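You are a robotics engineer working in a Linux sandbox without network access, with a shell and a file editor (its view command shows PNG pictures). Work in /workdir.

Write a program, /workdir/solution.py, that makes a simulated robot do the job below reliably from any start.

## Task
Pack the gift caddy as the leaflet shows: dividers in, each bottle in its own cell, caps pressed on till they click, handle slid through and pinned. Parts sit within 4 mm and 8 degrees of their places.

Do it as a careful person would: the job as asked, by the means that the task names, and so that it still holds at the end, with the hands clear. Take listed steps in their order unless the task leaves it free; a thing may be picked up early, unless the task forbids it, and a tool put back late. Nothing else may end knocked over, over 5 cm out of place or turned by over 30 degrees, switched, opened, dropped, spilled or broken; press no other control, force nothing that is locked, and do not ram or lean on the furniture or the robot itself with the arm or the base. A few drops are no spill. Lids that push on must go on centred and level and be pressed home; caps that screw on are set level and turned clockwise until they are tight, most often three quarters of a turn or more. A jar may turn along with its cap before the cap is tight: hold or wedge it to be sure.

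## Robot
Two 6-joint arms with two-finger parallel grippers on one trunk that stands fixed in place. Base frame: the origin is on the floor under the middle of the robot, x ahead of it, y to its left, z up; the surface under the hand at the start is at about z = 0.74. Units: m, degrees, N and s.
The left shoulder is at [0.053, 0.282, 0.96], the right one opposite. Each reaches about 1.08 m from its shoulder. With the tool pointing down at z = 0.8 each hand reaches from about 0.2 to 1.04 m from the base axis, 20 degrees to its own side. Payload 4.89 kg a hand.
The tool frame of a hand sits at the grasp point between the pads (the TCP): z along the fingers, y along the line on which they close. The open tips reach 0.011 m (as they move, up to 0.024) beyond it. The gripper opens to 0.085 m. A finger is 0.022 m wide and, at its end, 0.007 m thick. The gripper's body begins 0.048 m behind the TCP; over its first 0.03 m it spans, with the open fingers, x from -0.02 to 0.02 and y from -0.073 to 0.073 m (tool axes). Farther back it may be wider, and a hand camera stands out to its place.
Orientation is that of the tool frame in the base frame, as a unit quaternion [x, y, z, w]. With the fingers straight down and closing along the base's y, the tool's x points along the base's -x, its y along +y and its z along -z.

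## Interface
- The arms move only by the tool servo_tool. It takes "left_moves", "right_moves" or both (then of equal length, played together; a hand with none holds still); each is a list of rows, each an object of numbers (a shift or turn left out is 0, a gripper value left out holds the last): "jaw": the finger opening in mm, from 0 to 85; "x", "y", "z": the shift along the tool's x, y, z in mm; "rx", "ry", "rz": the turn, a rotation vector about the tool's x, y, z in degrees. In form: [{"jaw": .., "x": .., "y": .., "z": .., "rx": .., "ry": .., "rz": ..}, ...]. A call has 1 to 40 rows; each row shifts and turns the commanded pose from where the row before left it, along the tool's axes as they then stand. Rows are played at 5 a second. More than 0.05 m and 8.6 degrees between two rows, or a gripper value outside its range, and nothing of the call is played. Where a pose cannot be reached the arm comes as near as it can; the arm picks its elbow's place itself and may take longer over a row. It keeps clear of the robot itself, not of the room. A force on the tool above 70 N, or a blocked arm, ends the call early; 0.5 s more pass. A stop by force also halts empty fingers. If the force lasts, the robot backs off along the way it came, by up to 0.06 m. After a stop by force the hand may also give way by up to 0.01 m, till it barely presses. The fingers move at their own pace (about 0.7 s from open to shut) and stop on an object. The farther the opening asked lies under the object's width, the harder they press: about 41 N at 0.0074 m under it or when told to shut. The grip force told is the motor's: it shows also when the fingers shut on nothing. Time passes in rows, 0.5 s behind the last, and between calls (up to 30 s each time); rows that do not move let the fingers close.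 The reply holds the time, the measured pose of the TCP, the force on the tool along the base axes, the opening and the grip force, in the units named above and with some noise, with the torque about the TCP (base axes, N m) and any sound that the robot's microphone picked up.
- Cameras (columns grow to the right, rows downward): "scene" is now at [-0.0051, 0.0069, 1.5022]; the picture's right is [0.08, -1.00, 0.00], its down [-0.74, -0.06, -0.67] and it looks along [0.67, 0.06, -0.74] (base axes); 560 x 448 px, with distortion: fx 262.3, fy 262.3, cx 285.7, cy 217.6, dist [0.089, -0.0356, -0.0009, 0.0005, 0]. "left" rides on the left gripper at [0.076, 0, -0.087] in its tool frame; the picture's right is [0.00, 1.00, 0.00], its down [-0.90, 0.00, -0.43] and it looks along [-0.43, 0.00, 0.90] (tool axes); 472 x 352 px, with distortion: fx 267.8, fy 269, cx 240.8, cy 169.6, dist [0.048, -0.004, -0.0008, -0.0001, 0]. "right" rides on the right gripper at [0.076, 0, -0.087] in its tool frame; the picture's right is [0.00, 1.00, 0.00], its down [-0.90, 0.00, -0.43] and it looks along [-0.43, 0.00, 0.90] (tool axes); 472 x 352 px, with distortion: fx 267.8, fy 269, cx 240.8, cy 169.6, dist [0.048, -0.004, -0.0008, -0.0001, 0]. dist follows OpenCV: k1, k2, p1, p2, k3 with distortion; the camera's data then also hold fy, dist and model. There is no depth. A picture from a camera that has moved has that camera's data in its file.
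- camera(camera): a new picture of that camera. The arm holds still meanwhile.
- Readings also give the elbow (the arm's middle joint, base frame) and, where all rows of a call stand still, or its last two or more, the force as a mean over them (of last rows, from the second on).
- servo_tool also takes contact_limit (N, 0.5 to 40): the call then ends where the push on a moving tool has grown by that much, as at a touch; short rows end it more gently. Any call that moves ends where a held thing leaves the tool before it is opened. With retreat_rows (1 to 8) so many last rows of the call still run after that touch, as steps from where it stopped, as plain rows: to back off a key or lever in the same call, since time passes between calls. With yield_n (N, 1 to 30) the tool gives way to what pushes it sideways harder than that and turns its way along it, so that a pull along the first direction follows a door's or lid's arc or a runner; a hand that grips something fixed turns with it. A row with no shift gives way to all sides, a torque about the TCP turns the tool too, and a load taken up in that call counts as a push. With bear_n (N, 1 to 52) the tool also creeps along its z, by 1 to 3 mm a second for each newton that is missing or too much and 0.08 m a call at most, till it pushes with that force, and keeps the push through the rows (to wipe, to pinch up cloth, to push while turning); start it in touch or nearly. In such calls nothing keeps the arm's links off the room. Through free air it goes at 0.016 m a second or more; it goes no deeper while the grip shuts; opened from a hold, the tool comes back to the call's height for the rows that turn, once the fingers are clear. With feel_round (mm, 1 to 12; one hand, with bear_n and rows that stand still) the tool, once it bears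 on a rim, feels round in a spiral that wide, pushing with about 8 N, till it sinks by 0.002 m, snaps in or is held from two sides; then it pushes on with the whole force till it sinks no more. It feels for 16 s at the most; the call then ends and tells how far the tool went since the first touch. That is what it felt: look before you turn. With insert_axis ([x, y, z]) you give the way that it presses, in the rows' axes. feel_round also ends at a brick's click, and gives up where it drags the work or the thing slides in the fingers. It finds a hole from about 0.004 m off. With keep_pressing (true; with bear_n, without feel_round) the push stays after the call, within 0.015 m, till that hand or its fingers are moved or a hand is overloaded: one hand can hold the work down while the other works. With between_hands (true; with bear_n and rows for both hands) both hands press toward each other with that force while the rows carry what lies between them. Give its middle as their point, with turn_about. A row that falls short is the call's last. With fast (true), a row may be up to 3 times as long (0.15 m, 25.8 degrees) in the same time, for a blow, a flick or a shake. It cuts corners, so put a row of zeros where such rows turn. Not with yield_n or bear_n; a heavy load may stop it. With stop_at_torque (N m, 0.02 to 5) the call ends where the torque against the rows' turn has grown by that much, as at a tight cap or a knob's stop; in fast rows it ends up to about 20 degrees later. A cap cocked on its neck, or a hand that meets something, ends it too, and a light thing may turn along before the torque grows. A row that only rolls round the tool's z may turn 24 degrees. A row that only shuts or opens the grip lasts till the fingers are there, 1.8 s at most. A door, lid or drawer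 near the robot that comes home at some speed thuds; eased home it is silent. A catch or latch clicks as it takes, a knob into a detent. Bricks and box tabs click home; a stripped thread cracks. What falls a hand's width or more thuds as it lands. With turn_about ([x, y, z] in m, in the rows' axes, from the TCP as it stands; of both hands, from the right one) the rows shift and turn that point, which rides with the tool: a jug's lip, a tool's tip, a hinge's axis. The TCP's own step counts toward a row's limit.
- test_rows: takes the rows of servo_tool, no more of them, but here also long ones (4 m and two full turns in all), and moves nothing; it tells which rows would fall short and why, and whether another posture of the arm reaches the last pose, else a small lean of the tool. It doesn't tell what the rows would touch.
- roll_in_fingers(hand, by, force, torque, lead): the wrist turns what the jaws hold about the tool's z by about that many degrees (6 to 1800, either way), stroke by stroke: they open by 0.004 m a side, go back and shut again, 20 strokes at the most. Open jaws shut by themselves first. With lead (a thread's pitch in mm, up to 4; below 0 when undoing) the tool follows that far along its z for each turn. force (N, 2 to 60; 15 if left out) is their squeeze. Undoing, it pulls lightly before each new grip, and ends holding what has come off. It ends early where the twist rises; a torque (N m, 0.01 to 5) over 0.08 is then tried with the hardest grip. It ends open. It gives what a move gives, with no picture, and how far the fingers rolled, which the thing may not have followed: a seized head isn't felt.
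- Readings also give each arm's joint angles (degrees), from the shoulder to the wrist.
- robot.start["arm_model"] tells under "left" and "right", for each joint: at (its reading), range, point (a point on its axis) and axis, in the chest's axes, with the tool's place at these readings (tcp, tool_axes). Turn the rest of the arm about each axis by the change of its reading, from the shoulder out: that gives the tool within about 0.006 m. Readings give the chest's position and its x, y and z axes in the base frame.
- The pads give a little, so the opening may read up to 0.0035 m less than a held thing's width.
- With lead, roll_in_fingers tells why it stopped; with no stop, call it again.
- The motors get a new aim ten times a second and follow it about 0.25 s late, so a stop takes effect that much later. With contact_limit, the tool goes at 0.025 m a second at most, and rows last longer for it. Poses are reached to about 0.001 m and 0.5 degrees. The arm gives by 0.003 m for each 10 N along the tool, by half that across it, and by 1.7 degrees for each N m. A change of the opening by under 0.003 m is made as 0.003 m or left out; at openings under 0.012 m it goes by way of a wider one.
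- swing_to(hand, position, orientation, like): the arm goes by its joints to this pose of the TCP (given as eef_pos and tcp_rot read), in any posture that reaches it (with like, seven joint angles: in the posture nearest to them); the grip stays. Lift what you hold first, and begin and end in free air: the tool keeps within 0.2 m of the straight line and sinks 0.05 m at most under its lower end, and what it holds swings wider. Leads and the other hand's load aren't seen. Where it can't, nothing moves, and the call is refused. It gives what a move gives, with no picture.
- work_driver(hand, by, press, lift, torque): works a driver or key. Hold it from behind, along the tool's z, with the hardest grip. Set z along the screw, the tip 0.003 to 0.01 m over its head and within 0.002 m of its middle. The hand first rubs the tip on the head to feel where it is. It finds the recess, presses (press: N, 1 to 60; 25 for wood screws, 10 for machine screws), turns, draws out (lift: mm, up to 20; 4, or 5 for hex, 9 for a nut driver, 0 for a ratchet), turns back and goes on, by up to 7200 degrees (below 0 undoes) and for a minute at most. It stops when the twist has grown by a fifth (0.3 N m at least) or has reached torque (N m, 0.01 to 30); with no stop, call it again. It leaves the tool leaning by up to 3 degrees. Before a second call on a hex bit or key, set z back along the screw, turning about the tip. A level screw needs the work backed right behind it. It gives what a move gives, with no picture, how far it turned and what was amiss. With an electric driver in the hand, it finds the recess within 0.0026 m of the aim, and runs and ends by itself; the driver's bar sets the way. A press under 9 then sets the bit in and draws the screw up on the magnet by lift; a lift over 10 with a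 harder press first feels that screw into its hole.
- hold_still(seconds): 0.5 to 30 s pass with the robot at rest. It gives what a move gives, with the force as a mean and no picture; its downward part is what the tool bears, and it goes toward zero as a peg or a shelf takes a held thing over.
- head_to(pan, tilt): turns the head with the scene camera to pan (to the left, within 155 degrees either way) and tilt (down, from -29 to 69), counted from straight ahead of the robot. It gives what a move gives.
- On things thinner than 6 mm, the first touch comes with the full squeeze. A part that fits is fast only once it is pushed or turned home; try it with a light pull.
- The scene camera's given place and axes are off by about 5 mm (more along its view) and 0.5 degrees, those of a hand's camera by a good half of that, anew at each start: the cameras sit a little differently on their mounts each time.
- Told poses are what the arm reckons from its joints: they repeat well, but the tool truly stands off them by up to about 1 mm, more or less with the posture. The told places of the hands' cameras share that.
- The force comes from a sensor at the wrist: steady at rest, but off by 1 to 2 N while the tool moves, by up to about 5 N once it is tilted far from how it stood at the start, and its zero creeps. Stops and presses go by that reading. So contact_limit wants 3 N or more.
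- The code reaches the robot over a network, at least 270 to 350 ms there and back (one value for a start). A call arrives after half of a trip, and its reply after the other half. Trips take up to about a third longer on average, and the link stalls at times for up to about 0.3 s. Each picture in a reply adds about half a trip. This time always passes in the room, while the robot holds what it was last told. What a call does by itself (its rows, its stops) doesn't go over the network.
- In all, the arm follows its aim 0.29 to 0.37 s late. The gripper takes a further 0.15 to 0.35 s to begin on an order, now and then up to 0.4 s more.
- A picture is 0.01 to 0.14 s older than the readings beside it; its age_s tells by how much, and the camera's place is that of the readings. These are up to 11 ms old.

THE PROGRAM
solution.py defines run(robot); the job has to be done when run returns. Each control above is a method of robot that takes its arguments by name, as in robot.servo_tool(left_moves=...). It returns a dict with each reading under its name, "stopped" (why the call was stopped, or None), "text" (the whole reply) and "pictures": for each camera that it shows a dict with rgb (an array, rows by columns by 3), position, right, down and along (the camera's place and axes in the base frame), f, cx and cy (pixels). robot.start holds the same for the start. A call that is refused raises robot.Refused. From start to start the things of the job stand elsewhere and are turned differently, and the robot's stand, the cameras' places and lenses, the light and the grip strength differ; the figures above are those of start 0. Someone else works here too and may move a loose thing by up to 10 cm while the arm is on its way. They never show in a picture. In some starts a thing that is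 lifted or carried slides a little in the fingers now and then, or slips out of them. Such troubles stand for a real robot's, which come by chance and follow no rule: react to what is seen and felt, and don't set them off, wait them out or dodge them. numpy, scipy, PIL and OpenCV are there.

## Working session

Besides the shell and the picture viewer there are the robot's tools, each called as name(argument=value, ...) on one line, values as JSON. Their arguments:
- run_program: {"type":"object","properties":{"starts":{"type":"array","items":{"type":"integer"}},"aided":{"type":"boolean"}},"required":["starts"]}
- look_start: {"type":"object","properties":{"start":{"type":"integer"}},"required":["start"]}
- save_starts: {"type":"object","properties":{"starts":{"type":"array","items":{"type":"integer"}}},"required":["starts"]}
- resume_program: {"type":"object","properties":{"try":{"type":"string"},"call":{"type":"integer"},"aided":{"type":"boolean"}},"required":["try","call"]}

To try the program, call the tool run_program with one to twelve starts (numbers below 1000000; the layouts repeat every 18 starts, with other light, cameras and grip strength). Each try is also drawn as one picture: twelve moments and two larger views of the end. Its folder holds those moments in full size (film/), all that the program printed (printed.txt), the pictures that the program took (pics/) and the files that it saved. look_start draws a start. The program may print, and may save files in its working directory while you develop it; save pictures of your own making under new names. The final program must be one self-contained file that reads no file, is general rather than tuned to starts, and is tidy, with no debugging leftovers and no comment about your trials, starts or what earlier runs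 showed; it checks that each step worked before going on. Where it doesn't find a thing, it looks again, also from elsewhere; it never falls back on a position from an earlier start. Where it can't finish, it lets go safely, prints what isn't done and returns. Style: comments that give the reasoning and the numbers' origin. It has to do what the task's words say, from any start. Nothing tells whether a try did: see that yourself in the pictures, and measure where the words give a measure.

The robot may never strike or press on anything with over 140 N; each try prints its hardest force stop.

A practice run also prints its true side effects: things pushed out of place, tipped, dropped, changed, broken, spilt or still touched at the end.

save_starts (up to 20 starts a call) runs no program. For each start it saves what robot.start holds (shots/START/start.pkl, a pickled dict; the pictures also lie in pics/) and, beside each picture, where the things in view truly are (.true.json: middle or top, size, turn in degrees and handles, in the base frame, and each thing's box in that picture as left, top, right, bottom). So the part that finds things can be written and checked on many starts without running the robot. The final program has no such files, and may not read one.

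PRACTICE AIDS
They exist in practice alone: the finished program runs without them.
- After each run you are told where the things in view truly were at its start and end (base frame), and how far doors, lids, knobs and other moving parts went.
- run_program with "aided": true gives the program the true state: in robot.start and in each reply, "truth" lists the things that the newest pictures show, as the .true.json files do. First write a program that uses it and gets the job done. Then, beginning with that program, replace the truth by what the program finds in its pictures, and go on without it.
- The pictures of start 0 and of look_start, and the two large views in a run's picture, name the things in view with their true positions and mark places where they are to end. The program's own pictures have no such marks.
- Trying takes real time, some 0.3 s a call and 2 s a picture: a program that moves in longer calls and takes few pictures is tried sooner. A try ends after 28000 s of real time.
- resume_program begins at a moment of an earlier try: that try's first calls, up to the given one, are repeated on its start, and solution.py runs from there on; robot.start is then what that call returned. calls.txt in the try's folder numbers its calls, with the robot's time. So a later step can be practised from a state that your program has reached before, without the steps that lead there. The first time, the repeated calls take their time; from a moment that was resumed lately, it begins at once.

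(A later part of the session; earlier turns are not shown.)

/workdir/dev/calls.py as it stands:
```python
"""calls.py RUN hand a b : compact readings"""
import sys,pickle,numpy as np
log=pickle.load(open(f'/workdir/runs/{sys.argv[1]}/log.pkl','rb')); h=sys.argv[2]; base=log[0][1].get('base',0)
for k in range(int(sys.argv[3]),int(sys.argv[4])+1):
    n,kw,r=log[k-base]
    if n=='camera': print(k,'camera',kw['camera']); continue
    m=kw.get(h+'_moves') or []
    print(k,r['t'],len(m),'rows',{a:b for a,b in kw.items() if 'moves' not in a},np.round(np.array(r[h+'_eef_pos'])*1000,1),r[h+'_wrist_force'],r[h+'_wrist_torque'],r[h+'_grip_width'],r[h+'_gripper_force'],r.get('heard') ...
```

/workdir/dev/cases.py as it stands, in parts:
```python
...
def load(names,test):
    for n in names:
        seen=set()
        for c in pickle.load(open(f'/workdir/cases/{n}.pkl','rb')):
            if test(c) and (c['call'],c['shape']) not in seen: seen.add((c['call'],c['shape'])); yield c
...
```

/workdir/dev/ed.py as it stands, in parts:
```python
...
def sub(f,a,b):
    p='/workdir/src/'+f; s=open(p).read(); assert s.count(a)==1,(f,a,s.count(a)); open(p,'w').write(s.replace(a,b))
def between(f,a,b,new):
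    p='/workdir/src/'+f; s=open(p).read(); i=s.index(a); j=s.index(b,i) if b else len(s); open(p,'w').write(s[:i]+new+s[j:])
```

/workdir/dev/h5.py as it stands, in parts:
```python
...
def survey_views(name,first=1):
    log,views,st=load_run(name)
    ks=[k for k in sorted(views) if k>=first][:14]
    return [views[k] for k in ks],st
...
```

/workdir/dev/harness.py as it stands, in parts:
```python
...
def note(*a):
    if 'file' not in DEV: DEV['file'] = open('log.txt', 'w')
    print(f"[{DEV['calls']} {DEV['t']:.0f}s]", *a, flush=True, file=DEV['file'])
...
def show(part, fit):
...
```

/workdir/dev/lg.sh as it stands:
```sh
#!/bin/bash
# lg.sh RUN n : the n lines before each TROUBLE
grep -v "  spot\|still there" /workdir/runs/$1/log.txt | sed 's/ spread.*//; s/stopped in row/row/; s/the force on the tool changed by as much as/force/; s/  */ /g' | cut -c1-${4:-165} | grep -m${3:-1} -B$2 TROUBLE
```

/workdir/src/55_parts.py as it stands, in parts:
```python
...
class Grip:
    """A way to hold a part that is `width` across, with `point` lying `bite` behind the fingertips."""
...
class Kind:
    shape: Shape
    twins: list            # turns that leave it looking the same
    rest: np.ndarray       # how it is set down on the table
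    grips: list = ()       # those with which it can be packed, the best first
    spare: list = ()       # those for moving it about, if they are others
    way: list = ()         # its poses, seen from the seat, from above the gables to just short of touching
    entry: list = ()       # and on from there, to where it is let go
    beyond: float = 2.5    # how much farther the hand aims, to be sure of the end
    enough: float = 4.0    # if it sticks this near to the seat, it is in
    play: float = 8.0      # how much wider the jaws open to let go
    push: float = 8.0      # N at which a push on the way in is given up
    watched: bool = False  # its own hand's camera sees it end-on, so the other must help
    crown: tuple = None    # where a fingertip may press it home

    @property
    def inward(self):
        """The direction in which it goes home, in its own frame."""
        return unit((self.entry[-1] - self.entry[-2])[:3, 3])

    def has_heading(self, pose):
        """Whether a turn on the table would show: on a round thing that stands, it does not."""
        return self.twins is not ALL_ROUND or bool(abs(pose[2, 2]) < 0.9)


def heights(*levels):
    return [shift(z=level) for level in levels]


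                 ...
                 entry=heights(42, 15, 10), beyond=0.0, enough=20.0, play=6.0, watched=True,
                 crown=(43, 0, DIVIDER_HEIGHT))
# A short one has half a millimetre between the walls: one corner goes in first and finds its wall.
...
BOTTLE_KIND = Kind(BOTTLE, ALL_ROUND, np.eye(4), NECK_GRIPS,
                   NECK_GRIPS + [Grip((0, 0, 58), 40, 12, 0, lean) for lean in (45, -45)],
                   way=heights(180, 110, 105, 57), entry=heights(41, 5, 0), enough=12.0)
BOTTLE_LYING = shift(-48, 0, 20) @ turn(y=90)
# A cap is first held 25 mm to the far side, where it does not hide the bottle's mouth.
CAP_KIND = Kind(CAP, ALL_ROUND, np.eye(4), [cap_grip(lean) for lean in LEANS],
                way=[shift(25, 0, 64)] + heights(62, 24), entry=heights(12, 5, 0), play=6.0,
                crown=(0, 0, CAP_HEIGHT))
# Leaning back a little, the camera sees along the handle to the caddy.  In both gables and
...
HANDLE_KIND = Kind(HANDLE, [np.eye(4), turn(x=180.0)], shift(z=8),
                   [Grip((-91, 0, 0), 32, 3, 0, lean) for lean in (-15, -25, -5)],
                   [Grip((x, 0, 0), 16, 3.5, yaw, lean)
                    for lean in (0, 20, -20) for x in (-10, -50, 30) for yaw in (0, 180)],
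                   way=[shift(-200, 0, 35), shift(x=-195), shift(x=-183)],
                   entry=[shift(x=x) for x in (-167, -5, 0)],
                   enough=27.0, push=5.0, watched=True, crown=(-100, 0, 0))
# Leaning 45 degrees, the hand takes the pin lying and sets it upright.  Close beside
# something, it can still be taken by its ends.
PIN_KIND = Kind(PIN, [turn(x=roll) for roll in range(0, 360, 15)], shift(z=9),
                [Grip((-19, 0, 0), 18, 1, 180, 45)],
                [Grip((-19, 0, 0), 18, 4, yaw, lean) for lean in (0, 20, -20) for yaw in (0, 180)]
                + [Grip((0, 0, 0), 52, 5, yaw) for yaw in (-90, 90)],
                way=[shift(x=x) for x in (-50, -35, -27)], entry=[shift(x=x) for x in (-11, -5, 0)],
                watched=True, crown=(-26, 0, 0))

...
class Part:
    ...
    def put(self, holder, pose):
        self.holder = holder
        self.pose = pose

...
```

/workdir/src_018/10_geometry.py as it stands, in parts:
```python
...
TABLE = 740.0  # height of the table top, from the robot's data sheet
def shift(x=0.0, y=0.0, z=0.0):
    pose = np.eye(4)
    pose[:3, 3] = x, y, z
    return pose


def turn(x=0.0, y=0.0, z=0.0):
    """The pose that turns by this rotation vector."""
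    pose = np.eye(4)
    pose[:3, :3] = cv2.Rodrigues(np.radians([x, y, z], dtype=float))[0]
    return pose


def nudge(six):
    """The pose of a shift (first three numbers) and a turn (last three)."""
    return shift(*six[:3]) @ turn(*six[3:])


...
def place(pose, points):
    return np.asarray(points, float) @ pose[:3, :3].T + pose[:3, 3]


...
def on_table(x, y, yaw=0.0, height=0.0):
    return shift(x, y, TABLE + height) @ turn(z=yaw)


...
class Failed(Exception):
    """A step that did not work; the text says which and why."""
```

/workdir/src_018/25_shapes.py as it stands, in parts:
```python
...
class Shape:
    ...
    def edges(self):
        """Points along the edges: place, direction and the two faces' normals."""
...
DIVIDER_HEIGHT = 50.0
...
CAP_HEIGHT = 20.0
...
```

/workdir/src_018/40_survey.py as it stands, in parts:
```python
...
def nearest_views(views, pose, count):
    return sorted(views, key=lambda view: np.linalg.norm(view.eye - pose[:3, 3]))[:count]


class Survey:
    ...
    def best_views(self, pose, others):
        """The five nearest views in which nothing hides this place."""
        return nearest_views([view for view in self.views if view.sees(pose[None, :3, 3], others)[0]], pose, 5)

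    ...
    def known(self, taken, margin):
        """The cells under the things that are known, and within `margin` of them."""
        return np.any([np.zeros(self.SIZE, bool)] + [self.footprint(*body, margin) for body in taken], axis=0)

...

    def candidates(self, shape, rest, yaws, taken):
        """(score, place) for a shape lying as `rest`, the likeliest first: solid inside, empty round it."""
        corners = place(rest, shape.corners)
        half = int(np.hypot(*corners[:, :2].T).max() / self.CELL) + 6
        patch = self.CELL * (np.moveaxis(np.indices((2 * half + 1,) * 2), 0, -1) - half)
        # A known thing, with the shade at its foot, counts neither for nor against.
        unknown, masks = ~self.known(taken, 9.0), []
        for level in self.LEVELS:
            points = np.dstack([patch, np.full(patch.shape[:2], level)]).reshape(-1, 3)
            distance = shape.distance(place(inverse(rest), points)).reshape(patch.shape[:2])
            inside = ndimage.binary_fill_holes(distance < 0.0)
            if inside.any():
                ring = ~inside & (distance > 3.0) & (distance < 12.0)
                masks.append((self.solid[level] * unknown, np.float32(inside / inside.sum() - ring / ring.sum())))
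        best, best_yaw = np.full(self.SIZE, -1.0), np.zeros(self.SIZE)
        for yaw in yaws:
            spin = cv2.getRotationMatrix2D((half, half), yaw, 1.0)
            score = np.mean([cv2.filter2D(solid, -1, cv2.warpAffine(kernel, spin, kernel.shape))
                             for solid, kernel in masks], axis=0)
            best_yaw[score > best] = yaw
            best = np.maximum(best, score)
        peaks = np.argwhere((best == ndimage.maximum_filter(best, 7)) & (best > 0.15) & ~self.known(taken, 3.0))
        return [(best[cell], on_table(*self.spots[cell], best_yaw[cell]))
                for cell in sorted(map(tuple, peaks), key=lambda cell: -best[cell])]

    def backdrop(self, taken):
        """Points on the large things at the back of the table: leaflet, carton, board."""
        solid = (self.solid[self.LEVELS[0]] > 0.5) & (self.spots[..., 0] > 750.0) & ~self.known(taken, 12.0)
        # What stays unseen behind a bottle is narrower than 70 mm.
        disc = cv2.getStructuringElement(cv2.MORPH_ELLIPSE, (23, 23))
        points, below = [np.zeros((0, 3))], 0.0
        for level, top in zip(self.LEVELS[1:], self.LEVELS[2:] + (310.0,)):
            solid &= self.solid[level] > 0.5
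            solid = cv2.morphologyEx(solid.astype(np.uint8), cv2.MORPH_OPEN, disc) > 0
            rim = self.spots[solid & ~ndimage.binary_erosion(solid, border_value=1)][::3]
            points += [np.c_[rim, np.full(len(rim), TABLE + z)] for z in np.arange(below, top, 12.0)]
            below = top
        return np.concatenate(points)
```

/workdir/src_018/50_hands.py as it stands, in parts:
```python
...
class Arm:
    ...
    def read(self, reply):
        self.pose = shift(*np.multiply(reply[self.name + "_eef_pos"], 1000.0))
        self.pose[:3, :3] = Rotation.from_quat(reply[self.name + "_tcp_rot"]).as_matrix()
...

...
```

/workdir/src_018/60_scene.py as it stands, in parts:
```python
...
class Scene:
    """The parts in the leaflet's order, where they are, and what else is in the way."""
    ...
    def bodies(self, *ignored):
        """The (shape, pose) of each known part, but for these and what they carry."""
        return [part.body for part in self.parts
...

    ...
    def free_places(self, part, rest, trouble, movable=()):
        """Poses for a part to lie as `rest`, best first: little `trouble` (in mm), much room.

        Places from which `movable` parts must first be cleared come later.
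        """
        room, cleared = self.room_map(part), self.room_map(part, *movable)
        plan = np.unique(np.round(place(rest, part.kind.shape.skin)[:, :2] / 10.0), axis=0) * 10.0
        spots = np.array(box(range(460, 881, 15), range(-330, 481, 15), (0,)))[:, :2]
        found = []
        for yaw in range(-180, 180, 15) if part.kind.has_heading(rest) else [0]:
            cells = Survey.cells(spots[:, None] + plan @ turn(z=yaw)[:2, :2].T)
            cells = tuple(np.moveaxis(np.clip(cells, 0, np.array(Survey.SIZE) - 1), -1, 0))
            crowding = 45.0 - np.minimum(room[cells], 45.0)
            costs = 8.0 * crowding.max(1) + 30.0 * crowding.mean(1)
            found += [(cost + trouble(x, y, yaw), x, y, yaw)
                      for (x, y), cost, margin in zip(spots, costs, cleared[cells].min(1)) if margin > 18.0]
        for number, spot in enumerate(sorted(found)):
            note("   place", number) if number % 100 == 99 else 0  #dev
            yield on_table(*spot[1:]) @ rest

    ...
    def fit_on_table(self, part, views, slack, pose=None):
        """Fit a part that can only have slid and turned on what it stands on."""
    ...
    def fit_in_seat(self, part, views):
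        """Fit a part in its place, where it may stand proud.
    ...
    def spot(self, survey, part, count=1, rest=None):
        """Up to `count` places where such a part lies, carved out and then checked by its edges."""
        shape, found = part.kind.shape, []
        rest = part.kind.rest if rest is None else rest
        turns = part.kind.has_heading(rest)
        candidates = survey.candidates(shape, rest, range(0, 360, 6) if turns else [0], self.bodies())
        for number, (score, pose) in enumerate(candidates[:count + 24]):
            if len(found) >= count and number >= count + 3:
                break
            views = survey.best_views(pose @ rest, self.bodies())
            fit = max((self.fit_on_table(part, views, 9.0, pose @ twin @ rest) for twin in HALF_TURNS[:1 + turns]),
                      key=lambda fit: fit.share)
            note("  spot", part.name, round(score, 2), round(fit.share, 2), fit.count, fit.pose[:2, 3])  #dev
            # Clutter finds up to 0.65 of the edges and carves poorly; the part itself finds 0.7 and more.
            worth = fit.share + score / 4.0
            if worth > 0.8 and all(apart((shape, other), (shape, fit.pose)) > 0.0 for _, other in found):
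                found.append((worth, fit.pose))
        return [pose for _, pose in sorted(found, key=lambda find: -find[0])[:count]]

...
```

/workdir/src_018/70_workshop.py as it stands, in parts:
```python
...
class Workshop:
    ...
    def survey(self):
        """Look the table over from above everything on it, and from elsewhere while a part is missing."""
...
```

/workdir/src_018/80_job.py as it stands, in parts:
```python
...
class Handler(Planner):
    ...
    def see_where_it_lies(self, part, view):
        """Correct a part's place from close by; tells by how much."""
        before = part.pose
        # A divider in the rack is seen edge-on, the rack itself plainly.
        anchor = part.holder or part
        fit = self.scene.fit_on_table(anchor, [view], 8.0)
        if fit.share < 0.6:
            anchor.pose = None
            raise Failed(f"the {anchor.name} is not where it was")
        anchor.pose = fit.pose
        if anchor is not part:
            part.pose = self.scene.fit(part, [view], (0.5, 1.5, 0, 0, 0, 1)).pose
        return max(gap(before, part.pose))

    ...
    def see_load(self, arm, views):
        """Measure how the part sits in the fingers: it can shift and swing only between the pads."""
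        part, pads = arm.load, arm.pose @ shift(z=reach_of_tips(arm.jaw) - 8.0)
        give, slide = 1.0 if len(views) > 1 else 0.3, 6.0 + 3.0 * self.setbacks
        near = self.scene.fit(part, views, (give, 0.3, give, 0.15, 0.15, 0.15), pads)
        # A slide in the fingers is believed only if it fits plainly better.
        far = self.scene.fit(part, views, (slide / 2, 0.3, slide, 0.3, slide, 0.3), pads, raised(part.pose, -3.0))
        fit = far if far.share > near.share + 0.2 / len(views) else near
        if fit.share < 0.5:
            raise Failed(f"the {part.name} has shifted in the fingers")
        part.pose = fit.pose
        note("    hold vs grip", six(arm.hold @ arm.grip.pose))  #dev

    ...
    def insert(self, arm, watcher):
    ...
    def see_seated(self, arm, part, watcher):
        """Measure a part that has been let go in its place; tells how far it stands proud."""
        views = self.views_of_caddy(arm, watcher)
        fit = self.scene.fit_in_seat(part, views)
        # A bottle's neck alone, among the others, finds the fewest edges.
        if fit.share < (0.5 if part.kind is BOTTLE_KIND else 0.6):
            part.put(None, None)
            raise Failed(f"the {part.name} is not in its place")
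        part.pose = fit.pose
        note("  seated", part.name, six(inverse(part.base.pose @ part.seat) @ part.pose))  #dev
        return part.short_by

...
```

```bash
cd /workdir && F='s/ spread.*//; s/stopped in row/row/; s/the force on the tool changed by as much as/force/; s/  */ /g'; sed -n 540,600p runs/018_start48/log.txt | sed "$F" | cut -c1-130; echo; dev/lg.sh 018_start49 14 3 | tail -15; python3 dev/pp.py 018_start48 1 f63 f67
```

```text
[386 919s] TROUBLE the pin slipped out of the fingers
[389 919s] travel left [ 450. 490. 1080.] room 40 h 0 False [0. 0.]
[389 919s] travel right [ 450. -490. 1080.] room 30 h 185 False [0. 0.]
[389 919s] travel right [ 450. -490. 1080.] room 30 h 185 False [0. 0.]
[412 952s] fit241 caddy 0.91/1807 moved [-0.6 0.4 0. 0. -0. 0.3]
[412 952s] fit242 rack 0.91/590 moved [-0.4 -0.3 0. 0. 0. -0.1]
[412 952s] fit243 pin 0.77/861 moved [ 1.3 0.6 0. 0. 0. -0.6]
[412 952s] fit244 pin 0.41/446 moved [-0.1 6.2 0. 0. 0. -0.5]
[412 952s] spot pin 0.93 0.77 861 [451.2 71.3]
[412 952s] fit245 pin 0.33/382 moved [ 1.8 6.2 0. 0. 0. 21.1]
[412 952s] fit246 pin 0.21/238 moved [ 2.7 -5.8 0. 0. 0. 8.5]
[412 952s] spot pin 0.75 0.33 382 [434.8 103.8]
[412 952s] fit247 pin 0.37/435 moved [ 0.9 5.5 0. 0. 0. 16.5]
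[412 952s] fit248 pin 0.18/202 moved [ 1.3 -10.9 0. 0. 0. 13.3]
[412 952s] spot pin 0.72 0.37 435 [454.6 98.4]
[412 952s] fit249 pin 0.33/398 moved [-2.6 -0.1 0. 0. 0. 0.3]
[412 952s] fit250 pin 0.36/390 moved [10.8 1.7 0. 0. 0. 16.9]
[412 952s] spot pin 0.58 0.36 390 [892.8 343.7]
[412 952s] survey: missing []
[412 952s] plan pin 12.7 right
[412 952s] travel right [430.4 100.6 825.9] room 29 h 185 False [0. 0.]
[414 964s] fit251 pin 0.59/117 moved [-0.9 0.6 0. 0. 0. -0.1]
[414 964s] TROUBLE the pin is not where it was
[417 964s] travel left [ 450. 490. 1080.] room 40 h 0 False [0. 0.]
[417 964s] travel right [ 450. -490. 1080.] room 30 h 185 False [0. 0.]
[417 964s] travel right [ 450. -490. 1080.] room 30 h 185 False [0. 0.]
[440 998s] fit252 caddy 0.89/1779 moved [-0. 0.1 0. -0. 0. -0.1]
[440 998s] fit253 rack 0.91/531 moved [ 0.1 -0.1 0. 0. 0. -0. ]
[440 998s] fit254 pin 0.76/847 moved [ 1.3 0.4 0. 0. 0. -0.6]
[440 998s] fit255 pin 0.41/448 moved [ 0.2 5.9 0. 0. 0. -1. ]
[440 998s] spot pin 0.94 0.76 847 [451.1 71.2]
[440 998s] fit256 pin 0.38/443 moved [ 1.3 8.2 0. 0. 0. 26. ]
[440 998s] fit257 pin 0.17/195 moved [-2.3 -2.3 0. 0. 0. -9.8]
[440 998s] spot pin 0.75 0.38 443 [432.8 103.3]
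[440 998s] fit258 pin 0.38/453 moved [ 1.4 5.9 0. 0. 0. 11.4]
[440 998s] fit259 pin 0.15/163 moved [-3.4 -9.8 0. 0. 0. 1.7]
[440 998s] spot pin 0.72 0.38 453 [454.3 98.8]
[440 998s] fit260 pin 0.35/420 moved [-3.8 0.1 0. 0. 0. 1.4]
[440 998s] fit261 pin 0.38/413 moved [10. 1.1 0. 0. 0. 18.7]
[440 998s] spot pin 0.58 0.38 413 [892. 343.1]
[440 998s] survey: missing []
[440 998s] plan pin 12.7 right
[440 998s] travel right [430.3 100.5 825.9] room 29 h 185 False [0. 0.]
[442 1010s] fit262 pin 0.73/145 moved [-0.9 0.7 0. 0. 0. 0.9]
[445 1016s] grasp [ 0.3 -0. -0.1 0.1 0.1 -0.2] w 17.6 [-1.7 1.1 -0.9]
[446 1018s] travel right [547.4 60.7 989. ] room 15 h 185 False [0. 0.]
[447 1023s] lookout 0.65
[447 1023s] travel left [ 478. 164.2 1020.4] room 40 h 185 False [0. 0.]
[449 1026s] fit263 caddy 0.98/245 moved [-2.5 -0. -0.1 0. -0.1 -0.2]
[450 1026s] fit264 caddy 0.95/387 moved [ 1.9 0.7 -0.1 0.2 0.1 0.2]
[450 1026s] fit265 handle 0.92/406 moved [ 0.4 -0. -0.1 -0. -0. -0. ]
[450 1026s] fit266 pin 0.83/272 moved [ 0.6 -0.4 -1.5 -0. -0. -0.1]
[450 1026s] fit267 pin 0.85/278 moved [-2.4 -0.4 -1.5 -0. -0.4 -0.4]
[450 1026s] hold vs grip [-1. 0.3 1.5 -0.1 0. 0.1]
[450 1026s] off [-50. 0.4 1.3 -0.2 -0. -0.1]
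[453 1032s] fit268 caddy 0.87/151 moved [-0.1 0.5 0.1 0.2 -0. 0. ]
[454 1032s] fit269 caddy 0.95/380 moved [ 2. 0.3 -0.2 0. 0.2 0.3]
[454 1032s] fit270 handle 0.91/346 moved [-0.1 0.3 -0.3 -0. 0. -0. ]
[454 1032s] fit271 pin 0.85/277 moved [-0.2 -0.2 0. -0. -0.1 -0. ]
[454 1032s] fit272 pin 0.85/276 moved [-3.1 -0.2 0. -0. -0.4 -0.2]
[454 1032s] hold vs grip [-1.1 0.4 1.4 -0.1 0.1 0.1]

[432 1015s] === step 19
[432 1015s] plan pin 12.3 left
[432 1015s] travel right [ 450. -490. 1080.] room 40 h 185 False [0. 0.]
[433 1021s] travel left [612.2 185.2 825.9] room 27 h 185 False [0. 0.]
[435 1026s] fit263 pin 0.87/194 moved [-0.1 0.3 0. 0. 0. 0.6]
[438 1032s] grasp [ 0.3 -0.5 0.1 -0.1 0.1 0. ] w 17.9 [1.3 0.7 0.6]
[439 1035s] travel left [595.5 -70.6 989.2] room 4 h 320 True [-200. 0.]
[440 1043s] lookout 0.49
[440 1043s] travel right [ 427.9 -108.9 1012.8] room 40 h 185 False [0. 0.]
[442 1046s] fit264 caddy 0.94/219 moved [-2.1 0.2 -1.2 0. -0.1 -0. ]
[443 1046s] fit265 caddy 0.95/466 moved [ 1.3 0.5 0.9 0. -0. 0.2]
[443 1046s] fit266 handle 0.90/378 moved [ 0.5 0.1 -0.3 -0. -0. 0. ]
[443 1046s] fit267 pin 0.45/129 moved [-1. 0.5 -1.4 0. 0. 0.1]
[443 1046s] fit268 pin 0.55/151 moved [-5. 0.5 2.6 0. -1.7 0.3]
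[443 1046s] TROUBLE the pin has shifted in the fingers
```

View /workdir/pics/a.png

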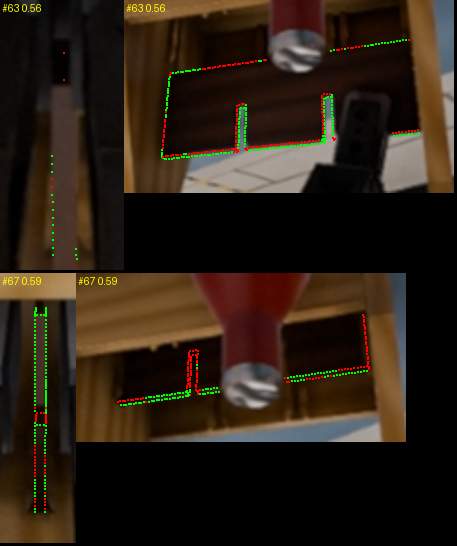

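```bash
cd /workdir && python3 - <<'E'
from PIL import Image
ims=[Image.open(f'runs/{r}/fits/{n:03d}.png') for r,n in (('018_start48',251),('018_start48',262),('018_start48',240),('018_start49',263),('018_start49',267),('018_start49',268))]
W=Image.new('RGB',(1330,550)); x=0
for i in ims[:4]: W.paste(i,(x,0)); x+=i.width+3
x=0
for i in ims[4:]: W.paste(i,(x,275)); x+=i.width+3
W.save('pics/a.png')
E
F='s/ spread.*//; s/stopped in row/row/; s/the force on the tool changed by as much as/force/; s/  */ /g'; grep -A22 "pin has shifted" runs/018_start49/log.txt | sed "$F" | cut -c1-130
```

```text
[443 1046s] TROUBLE the pin has shifted in the fingers
[446 1046s] travel left [ 450. 490. 1080.] room 18 h 185 False [0. 0.]
[446 1046s] travel right [ 450. -490. 1080.] room 40 h 185 False [0. 0.]
[446 1046s] travel right [ 450. -490. 1080.] room 40 h 185 False [0. 0.]
[447 1053s] travel left [ 620.2 -244.8 786.1] room 25 h 230 False [ 0. 200.]
[447 1053s] set aside pin [ 595. -270.] -135 left
[447 1053s] travel left [ 620.2 -244.8 786.1] room 25 h 230 False [ 0. 200.]
[449 1060s] fit269 pin 0.18/30 moved [ 0.1 0.1 0. 0. -0. 0. ]
[449 1060s] fit270 pin 0.35/58 moved [-1.7 -0.3 -5.6 -0. 17.2 -0.2]
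[450 1065s] stop left row 14 (left hand): force [0.6 0.5 1.8]
[450 1065s] down [ 0.1 0.5 2.3 0.1 -0.2 0. ] [0.6 0.5 1.8]
[452 1068s] travel left [ 450. 490. 1080.] room 40 h 185 False [0. 0.]
[475 1102s] fit271 caddy 0.91/1836 moved [ 0.9 -0.3 -0. 0. 0. 0.1]
[475 1102s] fit272 rack 0.84/764 moved [-0.2 0. 0. 0. 0. 0. ]
[475 1102s] fit273 pin 0.90/953 moved [-2.5 5.9 0. 0. 0. -2. ]
[475 1102s] survey: missing []
[475 1102s] plan pin 12.5 right
[475 1102s] travel right [ 627.2 -247.9 825.9] room 40 h 185 False [0. 0.]
[477 1108s] fit274 pin 0.96/190 moved [-0.3 0. 0. 0. 0. 1.3]
[480 1115s] grasp [-0.5 -0.4 -0.2 -0. -0.1 0. ] w 17.9 [ 0.1 1.4 -1.8]
[481 1117s] travel right [595.6 -69.1 988.7] room 16 h 185 False [0. 0.]
[482 1121s] lookout 0.61
[482 1121s] travel left [ 488.3 15.1 1017. ] room 40 h 185 False [0. 0.]
```

View /workdir/pics/a.png

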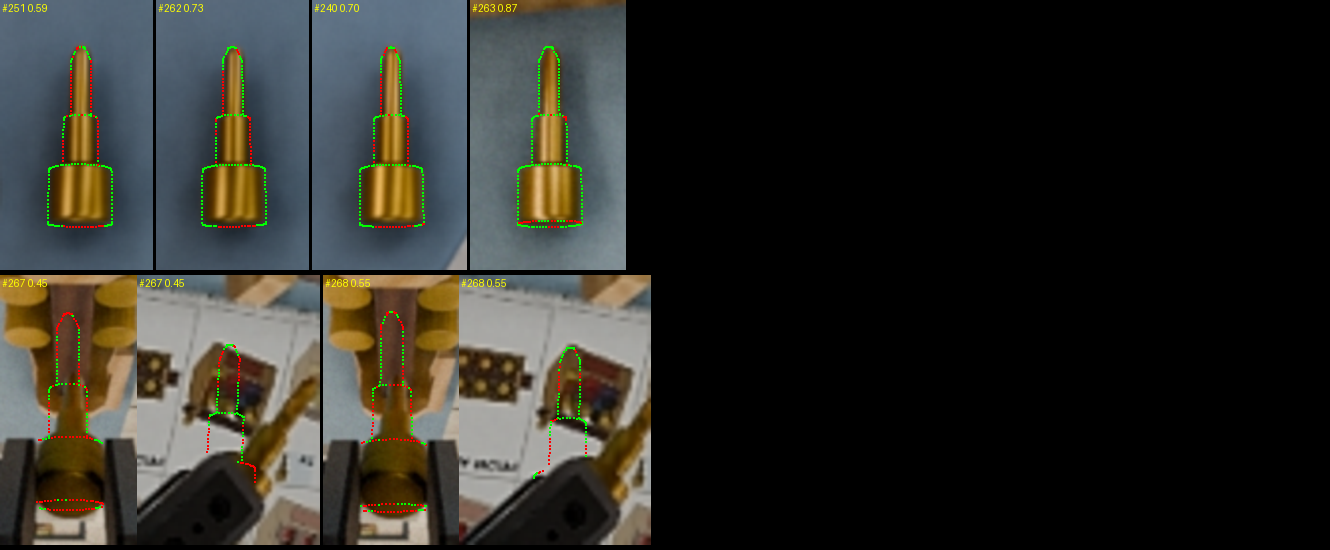

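```bash
cd /workdir && python3 dev/calls.py 018_start49 left 434 441; python3 - <<'E'
import sys; sys.path.insert(0,'/workdir/dev')
from rl import *
log=pickle.load(open('runs/018_start49/log.pkl','rb'))
for k in (437,438,439,440): print(k,log[k][0],{a:(len(b) if isinstance(b,list) else b) for a,b in log[k][1].items()}, log[k][2].get('left_wrist_torque'), log[k][2].get('left_gripper_force'),log[k][2].get('left_joint angles'))
r=log[438][2]; T=shift(*np.multiply(r['left_eef_pos'],1000)); T[:3,:3]=Rotation.from_quat(r['left_tcp_rot']).as_matrix()
for k in (439,440):
  for row in log[k][1].get('left_moves',[]):
    T=T@nudge([row.get(q,0) for q in('x','y','z','rx','ry','rz')]); print(k,T[:3,3].round(),T[:3,2].round(2),T[:3,0].round(2))
E
tail -5 runs/018_start49/printed.txt
```

```text
434 1025.7 19 rows {'fast': True} [612.2 185.8 825.6] [1.6, 0.6, 0.3] [-0.07, 0.2, -0.1] 0.0341 0.0  
435 camera left
436 1028.0 3 rows {'fast': True} [611.2 185.3 797.9] [1.7, 0.6, 0.5] [-0.02, 0.2, -0.11] 0.0341 0.3  
437 1030.6 8 rows {'contact_limit': 10.0} [612.6 184.9 766.1] [1.1, 0.6, 0.5] [-0.05, 0.13, -0.05] 0.0341 0.1  
438 1032.4 1 rows {} [612.6 184.9 766.1] [1.3, 0.7, 0.6] [-0.07, 0.13, -0.05] 0.0179 22.2  
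439 1034.7 6 rows {'contact_limit': 18.0} [612.5 184.9 791.1] [1.3, 0.4, -0.6] [-0.07, 0.16, -0.1] 0.0179 23.2  
440 1043.1 18 rows {'fast': True} [594.8 -70.4 989. ] [0.9, -1.4, -0.9] [0.23, 0.06, 0.0] 0.0179 23.2  
441 1046.5 0 rows {'fast': True} [595.5 -70.1 988.9] [1.0, -1.2, -0.6] [0.17, 0.08, 0.02] 0.0179 22.8  
437 servo_tool {'left_moves': 8, 'contact_limit': 10.0} [-0.05, 0.13, -0.05] 0.1 [-7.1, 37.8, 0.0, 111.8, 137.3, 46.2, 72.6]
438 servo_tool {'left_moves': 1} [-0.07, 0.13, -0.05] 22.2 [-7.1, 37.8, 0.0, 111.9, 137.4, 46.2, 72.6]
439 servo_tool {'left_moves': 6, 'contact_limit': 18.0} [-0.07, 0.16, -0.1] 23.2 [-7.1, 34.7, 0.0, 111.8, 134.2, 46.2, 72.6]
440 servo_tool {'left_moves': 18, 'fast': True} [0.23, 0.06, 0.0] 23.2 [42.1, 59.3, 0.0, 25.1, 50.9, 122.0, 141.9]
439 [613. 185. 769.] [-0.07 -0.71 -0.71] [-0.07 -0.7   0.71]
439 [613. 185. 774.] [-0.07 -0.71 -0.71] [-0.07 -0.7   0.71]
439 [613. 185. 779.] [-0.07 -0.71 -0.71] [-0.07 -0.7   0.71]
439 [613. 185. 784.] [-0.07 -0.71 -0.71] [-0.07 -0.7   0.71]
439 [613. 185. 789.] [-0.07 -0.71 -0.71] [-0.07 -0.7   0.71]
439 [613. 185. 791.] [-0.07 -0.71 -0.71] [-0.07 -0.7   0.71]
440 [613. 185. 817.] [-0.07 -0.71 -0.71] [-0.07 -0.7   0.71]
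440 [613. 185. 868.] [-0.07 -0.71 -0.71] [-0.07 -0.7   0.71]
440 [613. 185. 919.] [-0.07 -0.71 -0.71] [-0.07 -0.7   0.71]
440 [613. 185. 970.] [-0.07 -0.71 -0.71] [-0.07 -0.7   0.71]
440 [612. 185. 996.] [-0.07 -0.71 -0.71] [-0.07 -0.7   0.71]
440 [612. 185. 996.] [-0.07 -0.71 -0.71] [-0.07 -0.7   0.71]
440 [610. 168. 999.] [-0.07 -0.62 -0.78] [-0.07 -0.78  0.63]
440 [ 605.  134. 1004.] [-0.06 -0.43 -0.9 ] [-0.06 -0.9   0.44]
440 [ 600.  100. 1009.] [-0.05 -0.22 -0.97] [-0.06 -0.97  0.22]
440 [ 595.   66. 1014.] [-0.04  0.   -1.  ] [-0.05 -1.    0.  ]
440 [ 590.   32. 1019.] [-0.03  0.22 -0.97] [-0.04 -0.97 -0.22]
440 [ 584.   -3. 1024.] [-0.02  0.43 -0.9 ] [-0.03 -0.9  -0.43]
440 [ 579.  -37. 1029.] [-0.    0.62 -0.78] [-0.01 -0.78 -0.62]
440 [ 577.  -54. 1032.] [ 0.01  0.71 -0.71] [-0.   -0.71 -0.71]
440 [ 577.  -54. 1032.] [ 0.01  0.71 -0.71] [-0.   -0.71 -0.71]
440 [ 586.  -62. 1011.] [ 0.01  0.71 -0.71] [-0.   -0.71 -0.71]
440 [595. -71. 989.] [ 0.01  0.71 -0.71] [-0.   -0.71 -0.71]
440 [595. -71. 989.] [ 0.01  0.71 -0.71] [-0.   -0.71 -0.71]
Setback: the fingers missed the pin.
Setback: the handle slipped out of the fingers.
Setback: the pin has shifted in the fingers.
The caddy is packed.
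```

```bash
cd /workdir && grep -A14 "long divider is not in" runs/018_start48/log.txt | grep "long divider" | cut -c1-100; python3 - <<'E'
import glob,re,collections,numpy as np
S=collections.defaultdict(list); H=collections.defaultdict(list); L=collections.defaultdict(list)
for f in sorted(glob.glob('runs/018_*/log.txt')):
    ls=open(f).read().split('\n')
    for i,l in enumerate(ls):
        g=lambda l:re.search(r'fit\d+ (.*?) (\d\.\d\d)/',l)
        if ' seated ' in l: m=g(ls[i-2]); S[m[1].split()[-1] if 'bottle' in m[1] else m[1]].append(float(m[2]))
        if '  grasp ' in l:
            m=g(ls[i-1])
            if m: H[m[1].split()[-1]].append(float(m[2]))
        if 'hold vs' in l:
            m=g(ls[i-2]); L[m[1].split()[-1] if 'bottle' in m[1] else m[1]].append(float(m[2]))
for n,D in (('seated',S),('hover',H),('load',L)):
    for k,v in D.items(): print(n,k,len(v),sorted(v)[:6],np.median(v))
E
```

```text
[53 125s] TROUBLE the long divider is not in its place
seated long divider 12 [0.66, 0.67, 0.71, 0.73, 0.73, 0.75] 0.765
seated short divider 24 [0.9, 0.91, 0.91, 0.92, 0.92, 0.92] 0.97
seated bottle 72 [0.73, 0.74, 0.76, 0.77, 0.77, 0.79] 0.86
seated cap 72 [0.91, 0.92, 0.92, 0.93, 0.94, 0.94] 0.97
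seated handle 16 [0.76, 0.79, 0.79, 0.87, 0.88, 0.89] 0.905
seated pin 12 [0.74, 0.8, 0.82, 0.87, 0.87, 0.88] 0.885
hover bottle 79 [0.81, 0.82, 0.82, 0.82, 0.82, 0.83] 0.91
hover caddy 9 [0.93, 0.93, 0.94, 0.95, 0.96, 0.97] 0.96
hover divider 36 [0.62, 0.73, 0.73, 0.76, 0.78, 0.81] 0.89
hover cap 77 [0.77, 0.9, 0.9, 0.9, 0.91, 0.92] 0.96
hover handle 16 [0.85, 0.87, 0.89, 0.89, 0.9, 0.91] 0.94
hover pin 20 [0.62, 0.68, 0.7, 0.73, 0.75, 0.77] 0.8300000000000001
load bottle 149 [0.54, 0.59, 0.66, 0.69, 0.7, 0.72] 0.88
load caddy 9 [0.96, 0.97, 0.98, 0.98, 0.98, 0.98] 0.98
load long divider 24 [0.56, 0.68, 0.68, 0.69, 0.71, 0.72] 0.84
load short divider 48 [0.69, 0.7, 0.72, 0.73, 0.75, 0.75] 0.85
load cap 77 [0.64, 0.68, 0.74, 0.74, 0.76, 0.76] 0.88
load handle 31 [0.41, 0.72, 0.84, 0.86, 0.86, 0.87] 0.91
load pin 29 [0.59, 0.72, 0.73, 0.74, 0.75, 0.76] 0.84
```

```bash
cd /workdir && F='s/ spread.*//; s/stopped in row/row/; s/the force on the tool changed by as much as/force/; s/  */ /g'; grep -A32 "long divider is not in" runs/018_start48/log.txt | sed "$F" | grep -v "bottle\|cap " | cut -c1-110; grep -B6 -A6 "handle 0.41" runs/018_*/log.txt | sed "$F" | cut -c1-130; grep -B3 -A4 "bottle 0.54" runs/018_*/log.txt | sed "$F" | cut -c1-130 | tail -9
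```

```text
[53 125s] TROUBLE the long divider is not in its place
[56 125s] travel left [ 450. 490. 1080.] room 17 h 185 False [0. 0.]
[56 125s] travel right [ 450. -490. 1080.] room 40 h 185 False [0. 0.]
[56 125s] travel right [ 450. -490. 1080.] room 40 h 185 False [0. 0.]
[57 133s] travel left [ 450. 490. 1080.] room 17 h 185 False [0. 0.]
[80 163s] fit69 caddy 0.89/2325 moved [ 0.6 0.1 0. -0. 0. 0.2]
[80 163s] fit70 rack 0.93/603 moved [-0.7 0.2 0. 0. 0. -0.1]
[80 163s] fit83 handle 0.83/1346 moved [-0.2 -0.1 0. 0. 0. 0. ]
[80 163s] fit84 pin 0.74/844 moved [-0. 0.3 0. 0. 0. 0.7]
[80 163s] fit85 long divider 0.65/521 moved [-0.8 0.2 1.1 -0. -0. 0. ]
[80 163s] fit86 long divider 0.68/675 moved [ -0.7 0.2 -11.2 -0. -0. 0. ]
[80 163s] survey: missing []
[80 163s] travel left [615.4 184.3 871.4] room 18 h 185 False [0. 0.]
[81 175s] lookout 0.71
[81 175s] travel right [695.8 52.5 936. ] room 40 h 185 False [0. 0.]
[83 180s] fit87 caddy 0.93/249 moved [ 0.3 -0.6 0.2 -0.2 -0.2 -0.2]
[84 180s] fit88 caddy 0.96/413 moved [-0.5 -0.1 -0. 0. 0.1 0.2]
[84 180s] fit89 long divider 0.67/212 moved [-0. -0.1 0.1 -0. 0. 0. ]
[84 180s] fit90 long divider 0.54/286 moved [-0.5 -0.5 13.4 -0. 0. 0. ]
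[84 180s] seated long divider [-0. -0.1 0.1 0. -0. 0. ]
[84 180s] === step 3
runs/018_start34/log.txt-[22 26s] fit27 handle 0.72/1205 moved [ 1.4 -1.9 0. 0. 0. 0.9]
runs/018_start34/log.txt-[22 26s] spot handle 0.86 0.95 1561 [880.7 460.5]
runs/018_start34/log.txt-[22 26s] fit28 handle 0.56/861 moved [-1.4 -1.8 0. 0. 0. -0.8]
runs/018_start34/log.txt-[22 26s] fit29 handle 0.54/886 moved [ 2. 1.8 0. 0. 0. -0.9]
runs/018_start34/log.txt-[22 26s] spot handle 0.45 0.56 861 [1063.9 -91.2]
runs/018_start34/log.txt-[22 26s] fit30 handle 0.37/496 moved [ 4.2 -2.4 0. 0. 0. -1. ]
runs/018_start34/log.txt:[22 26s] fit31 handle 0.41/520 moved [-2.6 2.3 0. 0. 0. -1. ]
runs/018_start34/log.txt-[22 26s] spot handle 0.44 0.41 520 [1127.8 229. ]
runs/018_start34/log.txt-[22 26s] fit32 handle 0.54/824 moved [2.2 2. 0. 0. 0. 5.1]
runs/018_start34/log.txt-[22 26s] fit33 handle 0.58/822 moved [-1. -2.1 0. 0. 0. 5.2]
runs/018_start34/log.txt-[22 26s] spot handle 0.44 0.58 822 [1046.1 131. ]
runs/018_start34/log.txt-[22 26s] fit34 cap 0.88/670 moved [-1.3 1.1 0. 0. 0. 0. ]
runs/018_start34/log.txt-[22 26s] spot cap 0.97 0.88 670 [ 619.7 -214.9]
--
runs/018_start42/log.txt-[350 801s] grasp [ 0.2 0.6 -0. -0.1 0.2 -0. ] w 32.0 [-0.8 -0.9 0.5]
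runs/018_start42/log.txt-[351 803s] travel left [375.5 135.3 943.5] room 23 h 230 False [0. 0.]
runs/018_start42/log.txt-[352 808s] lookout 0.8
runs/018_start42/log.txt-[352 808s] travel right [504.8 -40.1 970. ] room 40 h 185 False [0. 0.]
runs/018_start42/log.txt-[354 812s] fit222 caddy 0.95/193 moved [-1.2 0.5 -0.1 -0. 0.4 0.1]
runs/018_start42/log.txt-[355 812s] fit223 caddy 0.95/529 moved [ 0.7 -0. 0.1 -0. 0. -0. ]
runs/018_start42/log.txt:[355 812s] fit224 handle 0.41/193 moved [ 1.4 0.5 -0.6 0. 0.1 0.2]
runs/018_start42/log.txt-[355 812s] fit225 handle 0.90/432 moved [ 0. -0.4 -4.1 0. 4.1 0.1]
runs/018_start42/log.txt-[355 812s] hold vs grip [-1.6 -0.5 0.7 -0. 4.1 -0. ]
runs/018_start42/log.txt-[355 812s] off [-201.6 -0.5 26.4 0. 3.5 -0.4]
runs/018_start42/log.txt-[358 817s] fit226 caddy 0.87/168 moved [0. 0.2 0.1 0.1 0.4 0. ]
runs/018_start42/log.txt-[359 817s] fit227 caddy 0.95/523 moved [ 0.6 -0.2 -0.1 -0.1 -0.3 -0. ]
runs/018_start42/log.txt-[359 817s] fit228 handle 0.92/490 moved [-1.2 -0. 0.9 -0. 0. -0.1]
--
runs/018_start49/log.txt-[191 462s] hold vs grip [ 0.1 0. 0.4 -0. 0. 0. ]
runs/018_start49/log.txt-[191 462s] off [ 6.2 1.4 181. -0.1 0.2 -0.3]
runs/018_start49/log.txt-[194 469s] fit154 caddy 0.96/379 moved [-0.1 0.2 0.9 -0. 0. -0. ]
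runs/018_start49/log.txt:[194 469s] fit155 white bottle 0.54/77 moved [-0.1 -0.1 -0. -0. 0. -0. ]
runs/018_start49/log.txt-[194 469s] fit156 white bottle 0.91/134 moved [ 1.4 -0.7 -4.3 -0.2 -0.6 0. ]
runs/018_start49/log.txt-[194 469s] hold vs grip [-0.1 -0.1 7.7 0.2 -0.5 -0. ]
runs/018_start49/log.txt-[194 469s] off [ 1.1 -1.2 49.5 -0.3 -0.4 -0.3]
runs/018_start49/log.txt-[195 476s] end [ 0. 0. -0.2 0. -0.1 0.3] [-1. 0.2 4.6]
```

```bash
cd /workdir && python3 - <<'E'
import sys; sys.path.insert(0,'dev')
from ed import *
sub('55_parts.py','''    crown: tuple = None    # where a fingertip may press it home
''','''    crown: tuple = None    # where a fingertip may press it home
    shows: float = 0.6     # the least share of its edges that a picture of it shows
''')
sub('55_parts.py','''                 crown=(43, 0, DIVIDER_HEIGHT))''','''                 crown=(43, 0, DIVIDER_HEIGHT), shows=0.45)''')
sub('55_parts.py','''entry=heights(41, 5, 0), enough=12.0)''','''entry=heights(41, 5, 0), enough=12.0, shows=0.5)''')
sub('55_parts.py','''# A cap is first held 25 mm to the far side, where it does not hide the bottle's mouth.
''','''# A cap is first held 25 mm to the far side, where it does not hide the bottle's mouth.
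# It comes to rest 3 mm short of its click; caught on the mouth, it would be 15 mm short.
''')
sub('55_parts.py','''entry=heights(12, 5, 0), play=6.0,
                crown=(0, 0, CAP_HEIGHT))''','''entry=heights(12, 5, 0), enough=8.0, play=6.0,
                crown=(0, 0, CAP_HEIGHT))''')
sub('55_parts.py','''# Leaning 45 degrees, the hand takes the pin lying and sets it upright.  Close beside
# something, it can still be taken by its ends.
''','''# Leaning 45 degrees, the hand takes the pin lying and sets it upright; the pads cover the
# whole length of its head, so that it cannot swing.  Close beside something, it can still be
# taken by its ends.  Its brass mirrors the table, so its flanks hardly show.
''')
sub('55_parts.py','''[Grip((-19, 0, 0), 18, 1, 180, 45)]''','''[Grip((-13, 0, 0), 18, 1, 180, 45)]''')
sub('55_parts.py','''watched=True, crown=(-26, 0, 0))''','''watched=True, crown=(-26, 0, 0), shows=0.5)''')
sub('80_job.py','''        if fit.share < 0.6:
            anchor.pose = None''','''        if fit.share < anchor.kind.shows:
            anchor.pose = None''')
sub('80_job.py','''        if fit.share < 0.5:
            raise Failed(f"the {part.name} has shifted''','''        if fit.share < min(part.kind.shows, 0.5):
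            raise Failed(f"the {part.name} has shifted''')
sub('80_job.py','''        # A bottle's neck alone, among the others, finds the fewest edges.
        if fit.share < (0.5 if part.kind is BOTTLE_KIND else 0.6):''','''        if fit.share < part.kind.shows:''')

between('40_survey.py','''    def candidates(self''','''        corners = place(rest''','''    def candidates(self, shape, rest, yaws, taken, small):
        """(score, place) for a shape lying as `rest`, the likeliest first: solid inside, empty round it."""
''')
sub('40_survey.py','''        peaks = np.argwhere((best == ndimage.maximum_filter(best, 7)) & (best > 0.15) & ~self.known(taken, 3.0))
''','''        # The leaflet's print has edges enough to pass for any small part.
        barred = self.known(taken, 3.0) | (small & next(self.bulk(taken)))
        peaks = np.argwhere((best == ndimage.maximum_filter(best, 7)) & (best > 0.15) & ~barred)
''')
between('40_survey.py','''    def backdrop(self''',None,'''    def bulk(self, taken):
        """Level by level, the cells of the large things at the back of the table: leaflet, carton, board."""
        solid = (self.solid[self.LEVELS[0]] > 0.5) & (self.spots[..., 0] > 750.0) & ~self.known(taken, 12.0)
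        # What stays unseen behind a bottle is narrower than 70 mm.
        disc = cv2.getStructuringElement(cv2.MORPH_ELLIPSE, (23, 23))
        for level in self.LEVELS[1:]:
            solid = cv2.morphologyEx(np.uint8(solid & (self.solid[level] > 0.5)), cv2.MORPH_OPEN, disc) > 0
            yield solid

    def backdrop(self, taken):
        """Points on those large things."""
        points, below = [np.zeros((0, 3))], 0.0
        for solid, top in zip(self.bulk(taken), self.LEVELS[2:] + (310.0,)):
            rim = self.spots[solid & ~ndimage.binary_erosion(solid, border_value=1)][::3]
            points += [np.c_[rim, np.full(len(rim), TABLE + z)] for z in np.arange(below, top, 12.0)]
            below = top
        return np.concatenate(points)
''')
between('60_scene.py','''        turns = part.kind.has_heading(rest)
''','''            note("  spot"''','''        turns, small = part.kind.has_heading(rest), part.kind in (CAP_KIND, HANDLE_KIND, PIN_KIND)
        candidates = survey.candidates(shape, rest, range(0, 360, 6) if turns else [0], self.bodies(), small)
        # Carving does not tell a thing's ends apart, and the short pin's heading only roughly.
        yaws = (0, 20, -20, 180, 160, 200) if part.kind is PIN_KIND else (0, 180)[:1 + turns]
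        for number, (score, pose) in enumerate(candidates[:count + 24]):
            if len(found) >= count and number >= count + 3:
                break
            views = survey.best_views(pose @ rest, self.bodies())
            fit = max((self.fit_on_table(part, views, 9.0, pose @ turn(z=yaw) @ rest) for yaw in yaws),
                      key=lambda fit: fit.share)
''')
sub('60_scene.py','''        for number, spot in enumerate(sorted(found)):
            note("   place", number) if number % 100 == 99 else 0  #dev
            yield on_table(*spot[1:]) @ rest''','''        for _, x, y, yaw in sorted(found):
            yield on_table(x, y, yaw) @ rest''')
E
cat dev/lib.py | head -20; python3 dev/build.py; cat > dev/empty.py <<'E'
from h5 import *
for n in sys.argv[1:]:
    V,st=survey_views(n); S=Scene()
    for p,v in zip(S.parts,st['parts']): p.local=v['local']; p.holder=None if v['holder'] is None else S.parts[v['holder']]
    p=S.dividers[0]; p.put(None,None); seat=S.caddy.pose@p.seat
    print(n,round(S.fit_in_seat(p,nearest_views(V,seat,8)).share,2),end='; ',flush=True)
E
cd dev && python3 idt.py 018_start35 018_start40 015_start28 018_start42 015_start19 015_start25 & cd dev; python3 empty.py $(cd ../runs; ls -d 018*); wait; grep "spot pin" /tmp/idt_018_start35.txt /tmp/idt_018_start40.txt;  grep "spot handle" /tmp/idt_015_start28.txt
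```

```text
import glob,pickle,sys,time
src=''.join(open(f).read() for f in sorted(glob.glob('/workdir/src/*.py')))
open('/workdir/dev/_all.py','w').write(src)
sys.path.insert(0,'/workdir/dev')
from _all import *
from PIL import Image, ImageDraw
np.set_printoptions(suppress=True,linewidth=200,precision=2)
def tcp_of(r,h):
    T=shift(*np.multiply(r[h+'_eef_pos'],1000)); T[:3,:3]=Rotation.from_quat(r[h+'_tcp_rot']).as_matrix(); return T
def six(T): return np.r_[T[:3,3],rotvec(T)]
def tile(ims,out,cols):
    ims=[Image.fromarray(i) if isinstance(i,np.ndarray) else i for i in ims]
    rows=[ims[i:i+cols] for i in range(0,len(ims),cols)]
    W=Image.new('RGB',(max(sum(i.width+3 for i in r) for r in rows),sum(max(i.height for i in r)+3 for r in rows)))
    y=0
    for r in rows:
        x=0
        for i in r: W.paste(i,(x,y)); x+=i.width+3
        y+=max(i.height for i in r)+3
    W.save(out)
2048 lines
018_start19 0.43; 018_start34 0.39; 018_start35 0.53; 018_start36 0.49; 018_start38 0.6; 018_start39 0.43; 018_start40 0.52; 018_start42 0.55; 018_start44 0.56; 018_start45 0.46; 018_start48 0.43; 018_start49 0.57; 018_start35 missing [] maxdiff [506.1] 27s
018_start40 missing [] maxdiff [0.6] 17s
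015_start28 missing [] maxdiff [0.5] 22s
018_start42 missing [] maxdiff [0.3] 18s
015_start19 missing [] maxdiff [1.2] 14s
015_start25 missing [] maxdiff [0.6] 20s
/tmp/idt_018_start35.txt:  spot pin 0.8 0.71 593 [564.73 443.44]
/tmp/idt_018_start35.txt:  spot pin 0.74 0.57 489 [565.79 457.45]
/tmp/idt_018_start35.txt:  spot pin 0.58 0.31 281 [1035.07   31.07]
/tmp/idt_018_start35.txt:  spot pin 0.56 0.36 408 [1061.75  426.42]
/tmp/idt_018_start40.txt:  spot pin 0.94 0.8 920 [607.45 241.57]
/tmp/idt_018_start40.txt:  spot pin 0.77 0.55 546 [597.06 206.1 ]
/tmp/idt_018_start40.txt:  spot pin 0.74 0.42 444 [619.92 217.95]
/tmp/idt_018_start40.txt:  spot pin 0.63 0.68 125 [ 890.73 -546.38]
  spot handle 0.84 0.94 1517 [896.93 238.74]
  spot handle 0.61 0.72 553 [1177.17  459.52]
  spot handle 0.61 0.7 546 [1177.17  458.74]
  spot handle 0.45 0.36 379 [ 503.28 -277.99]
```

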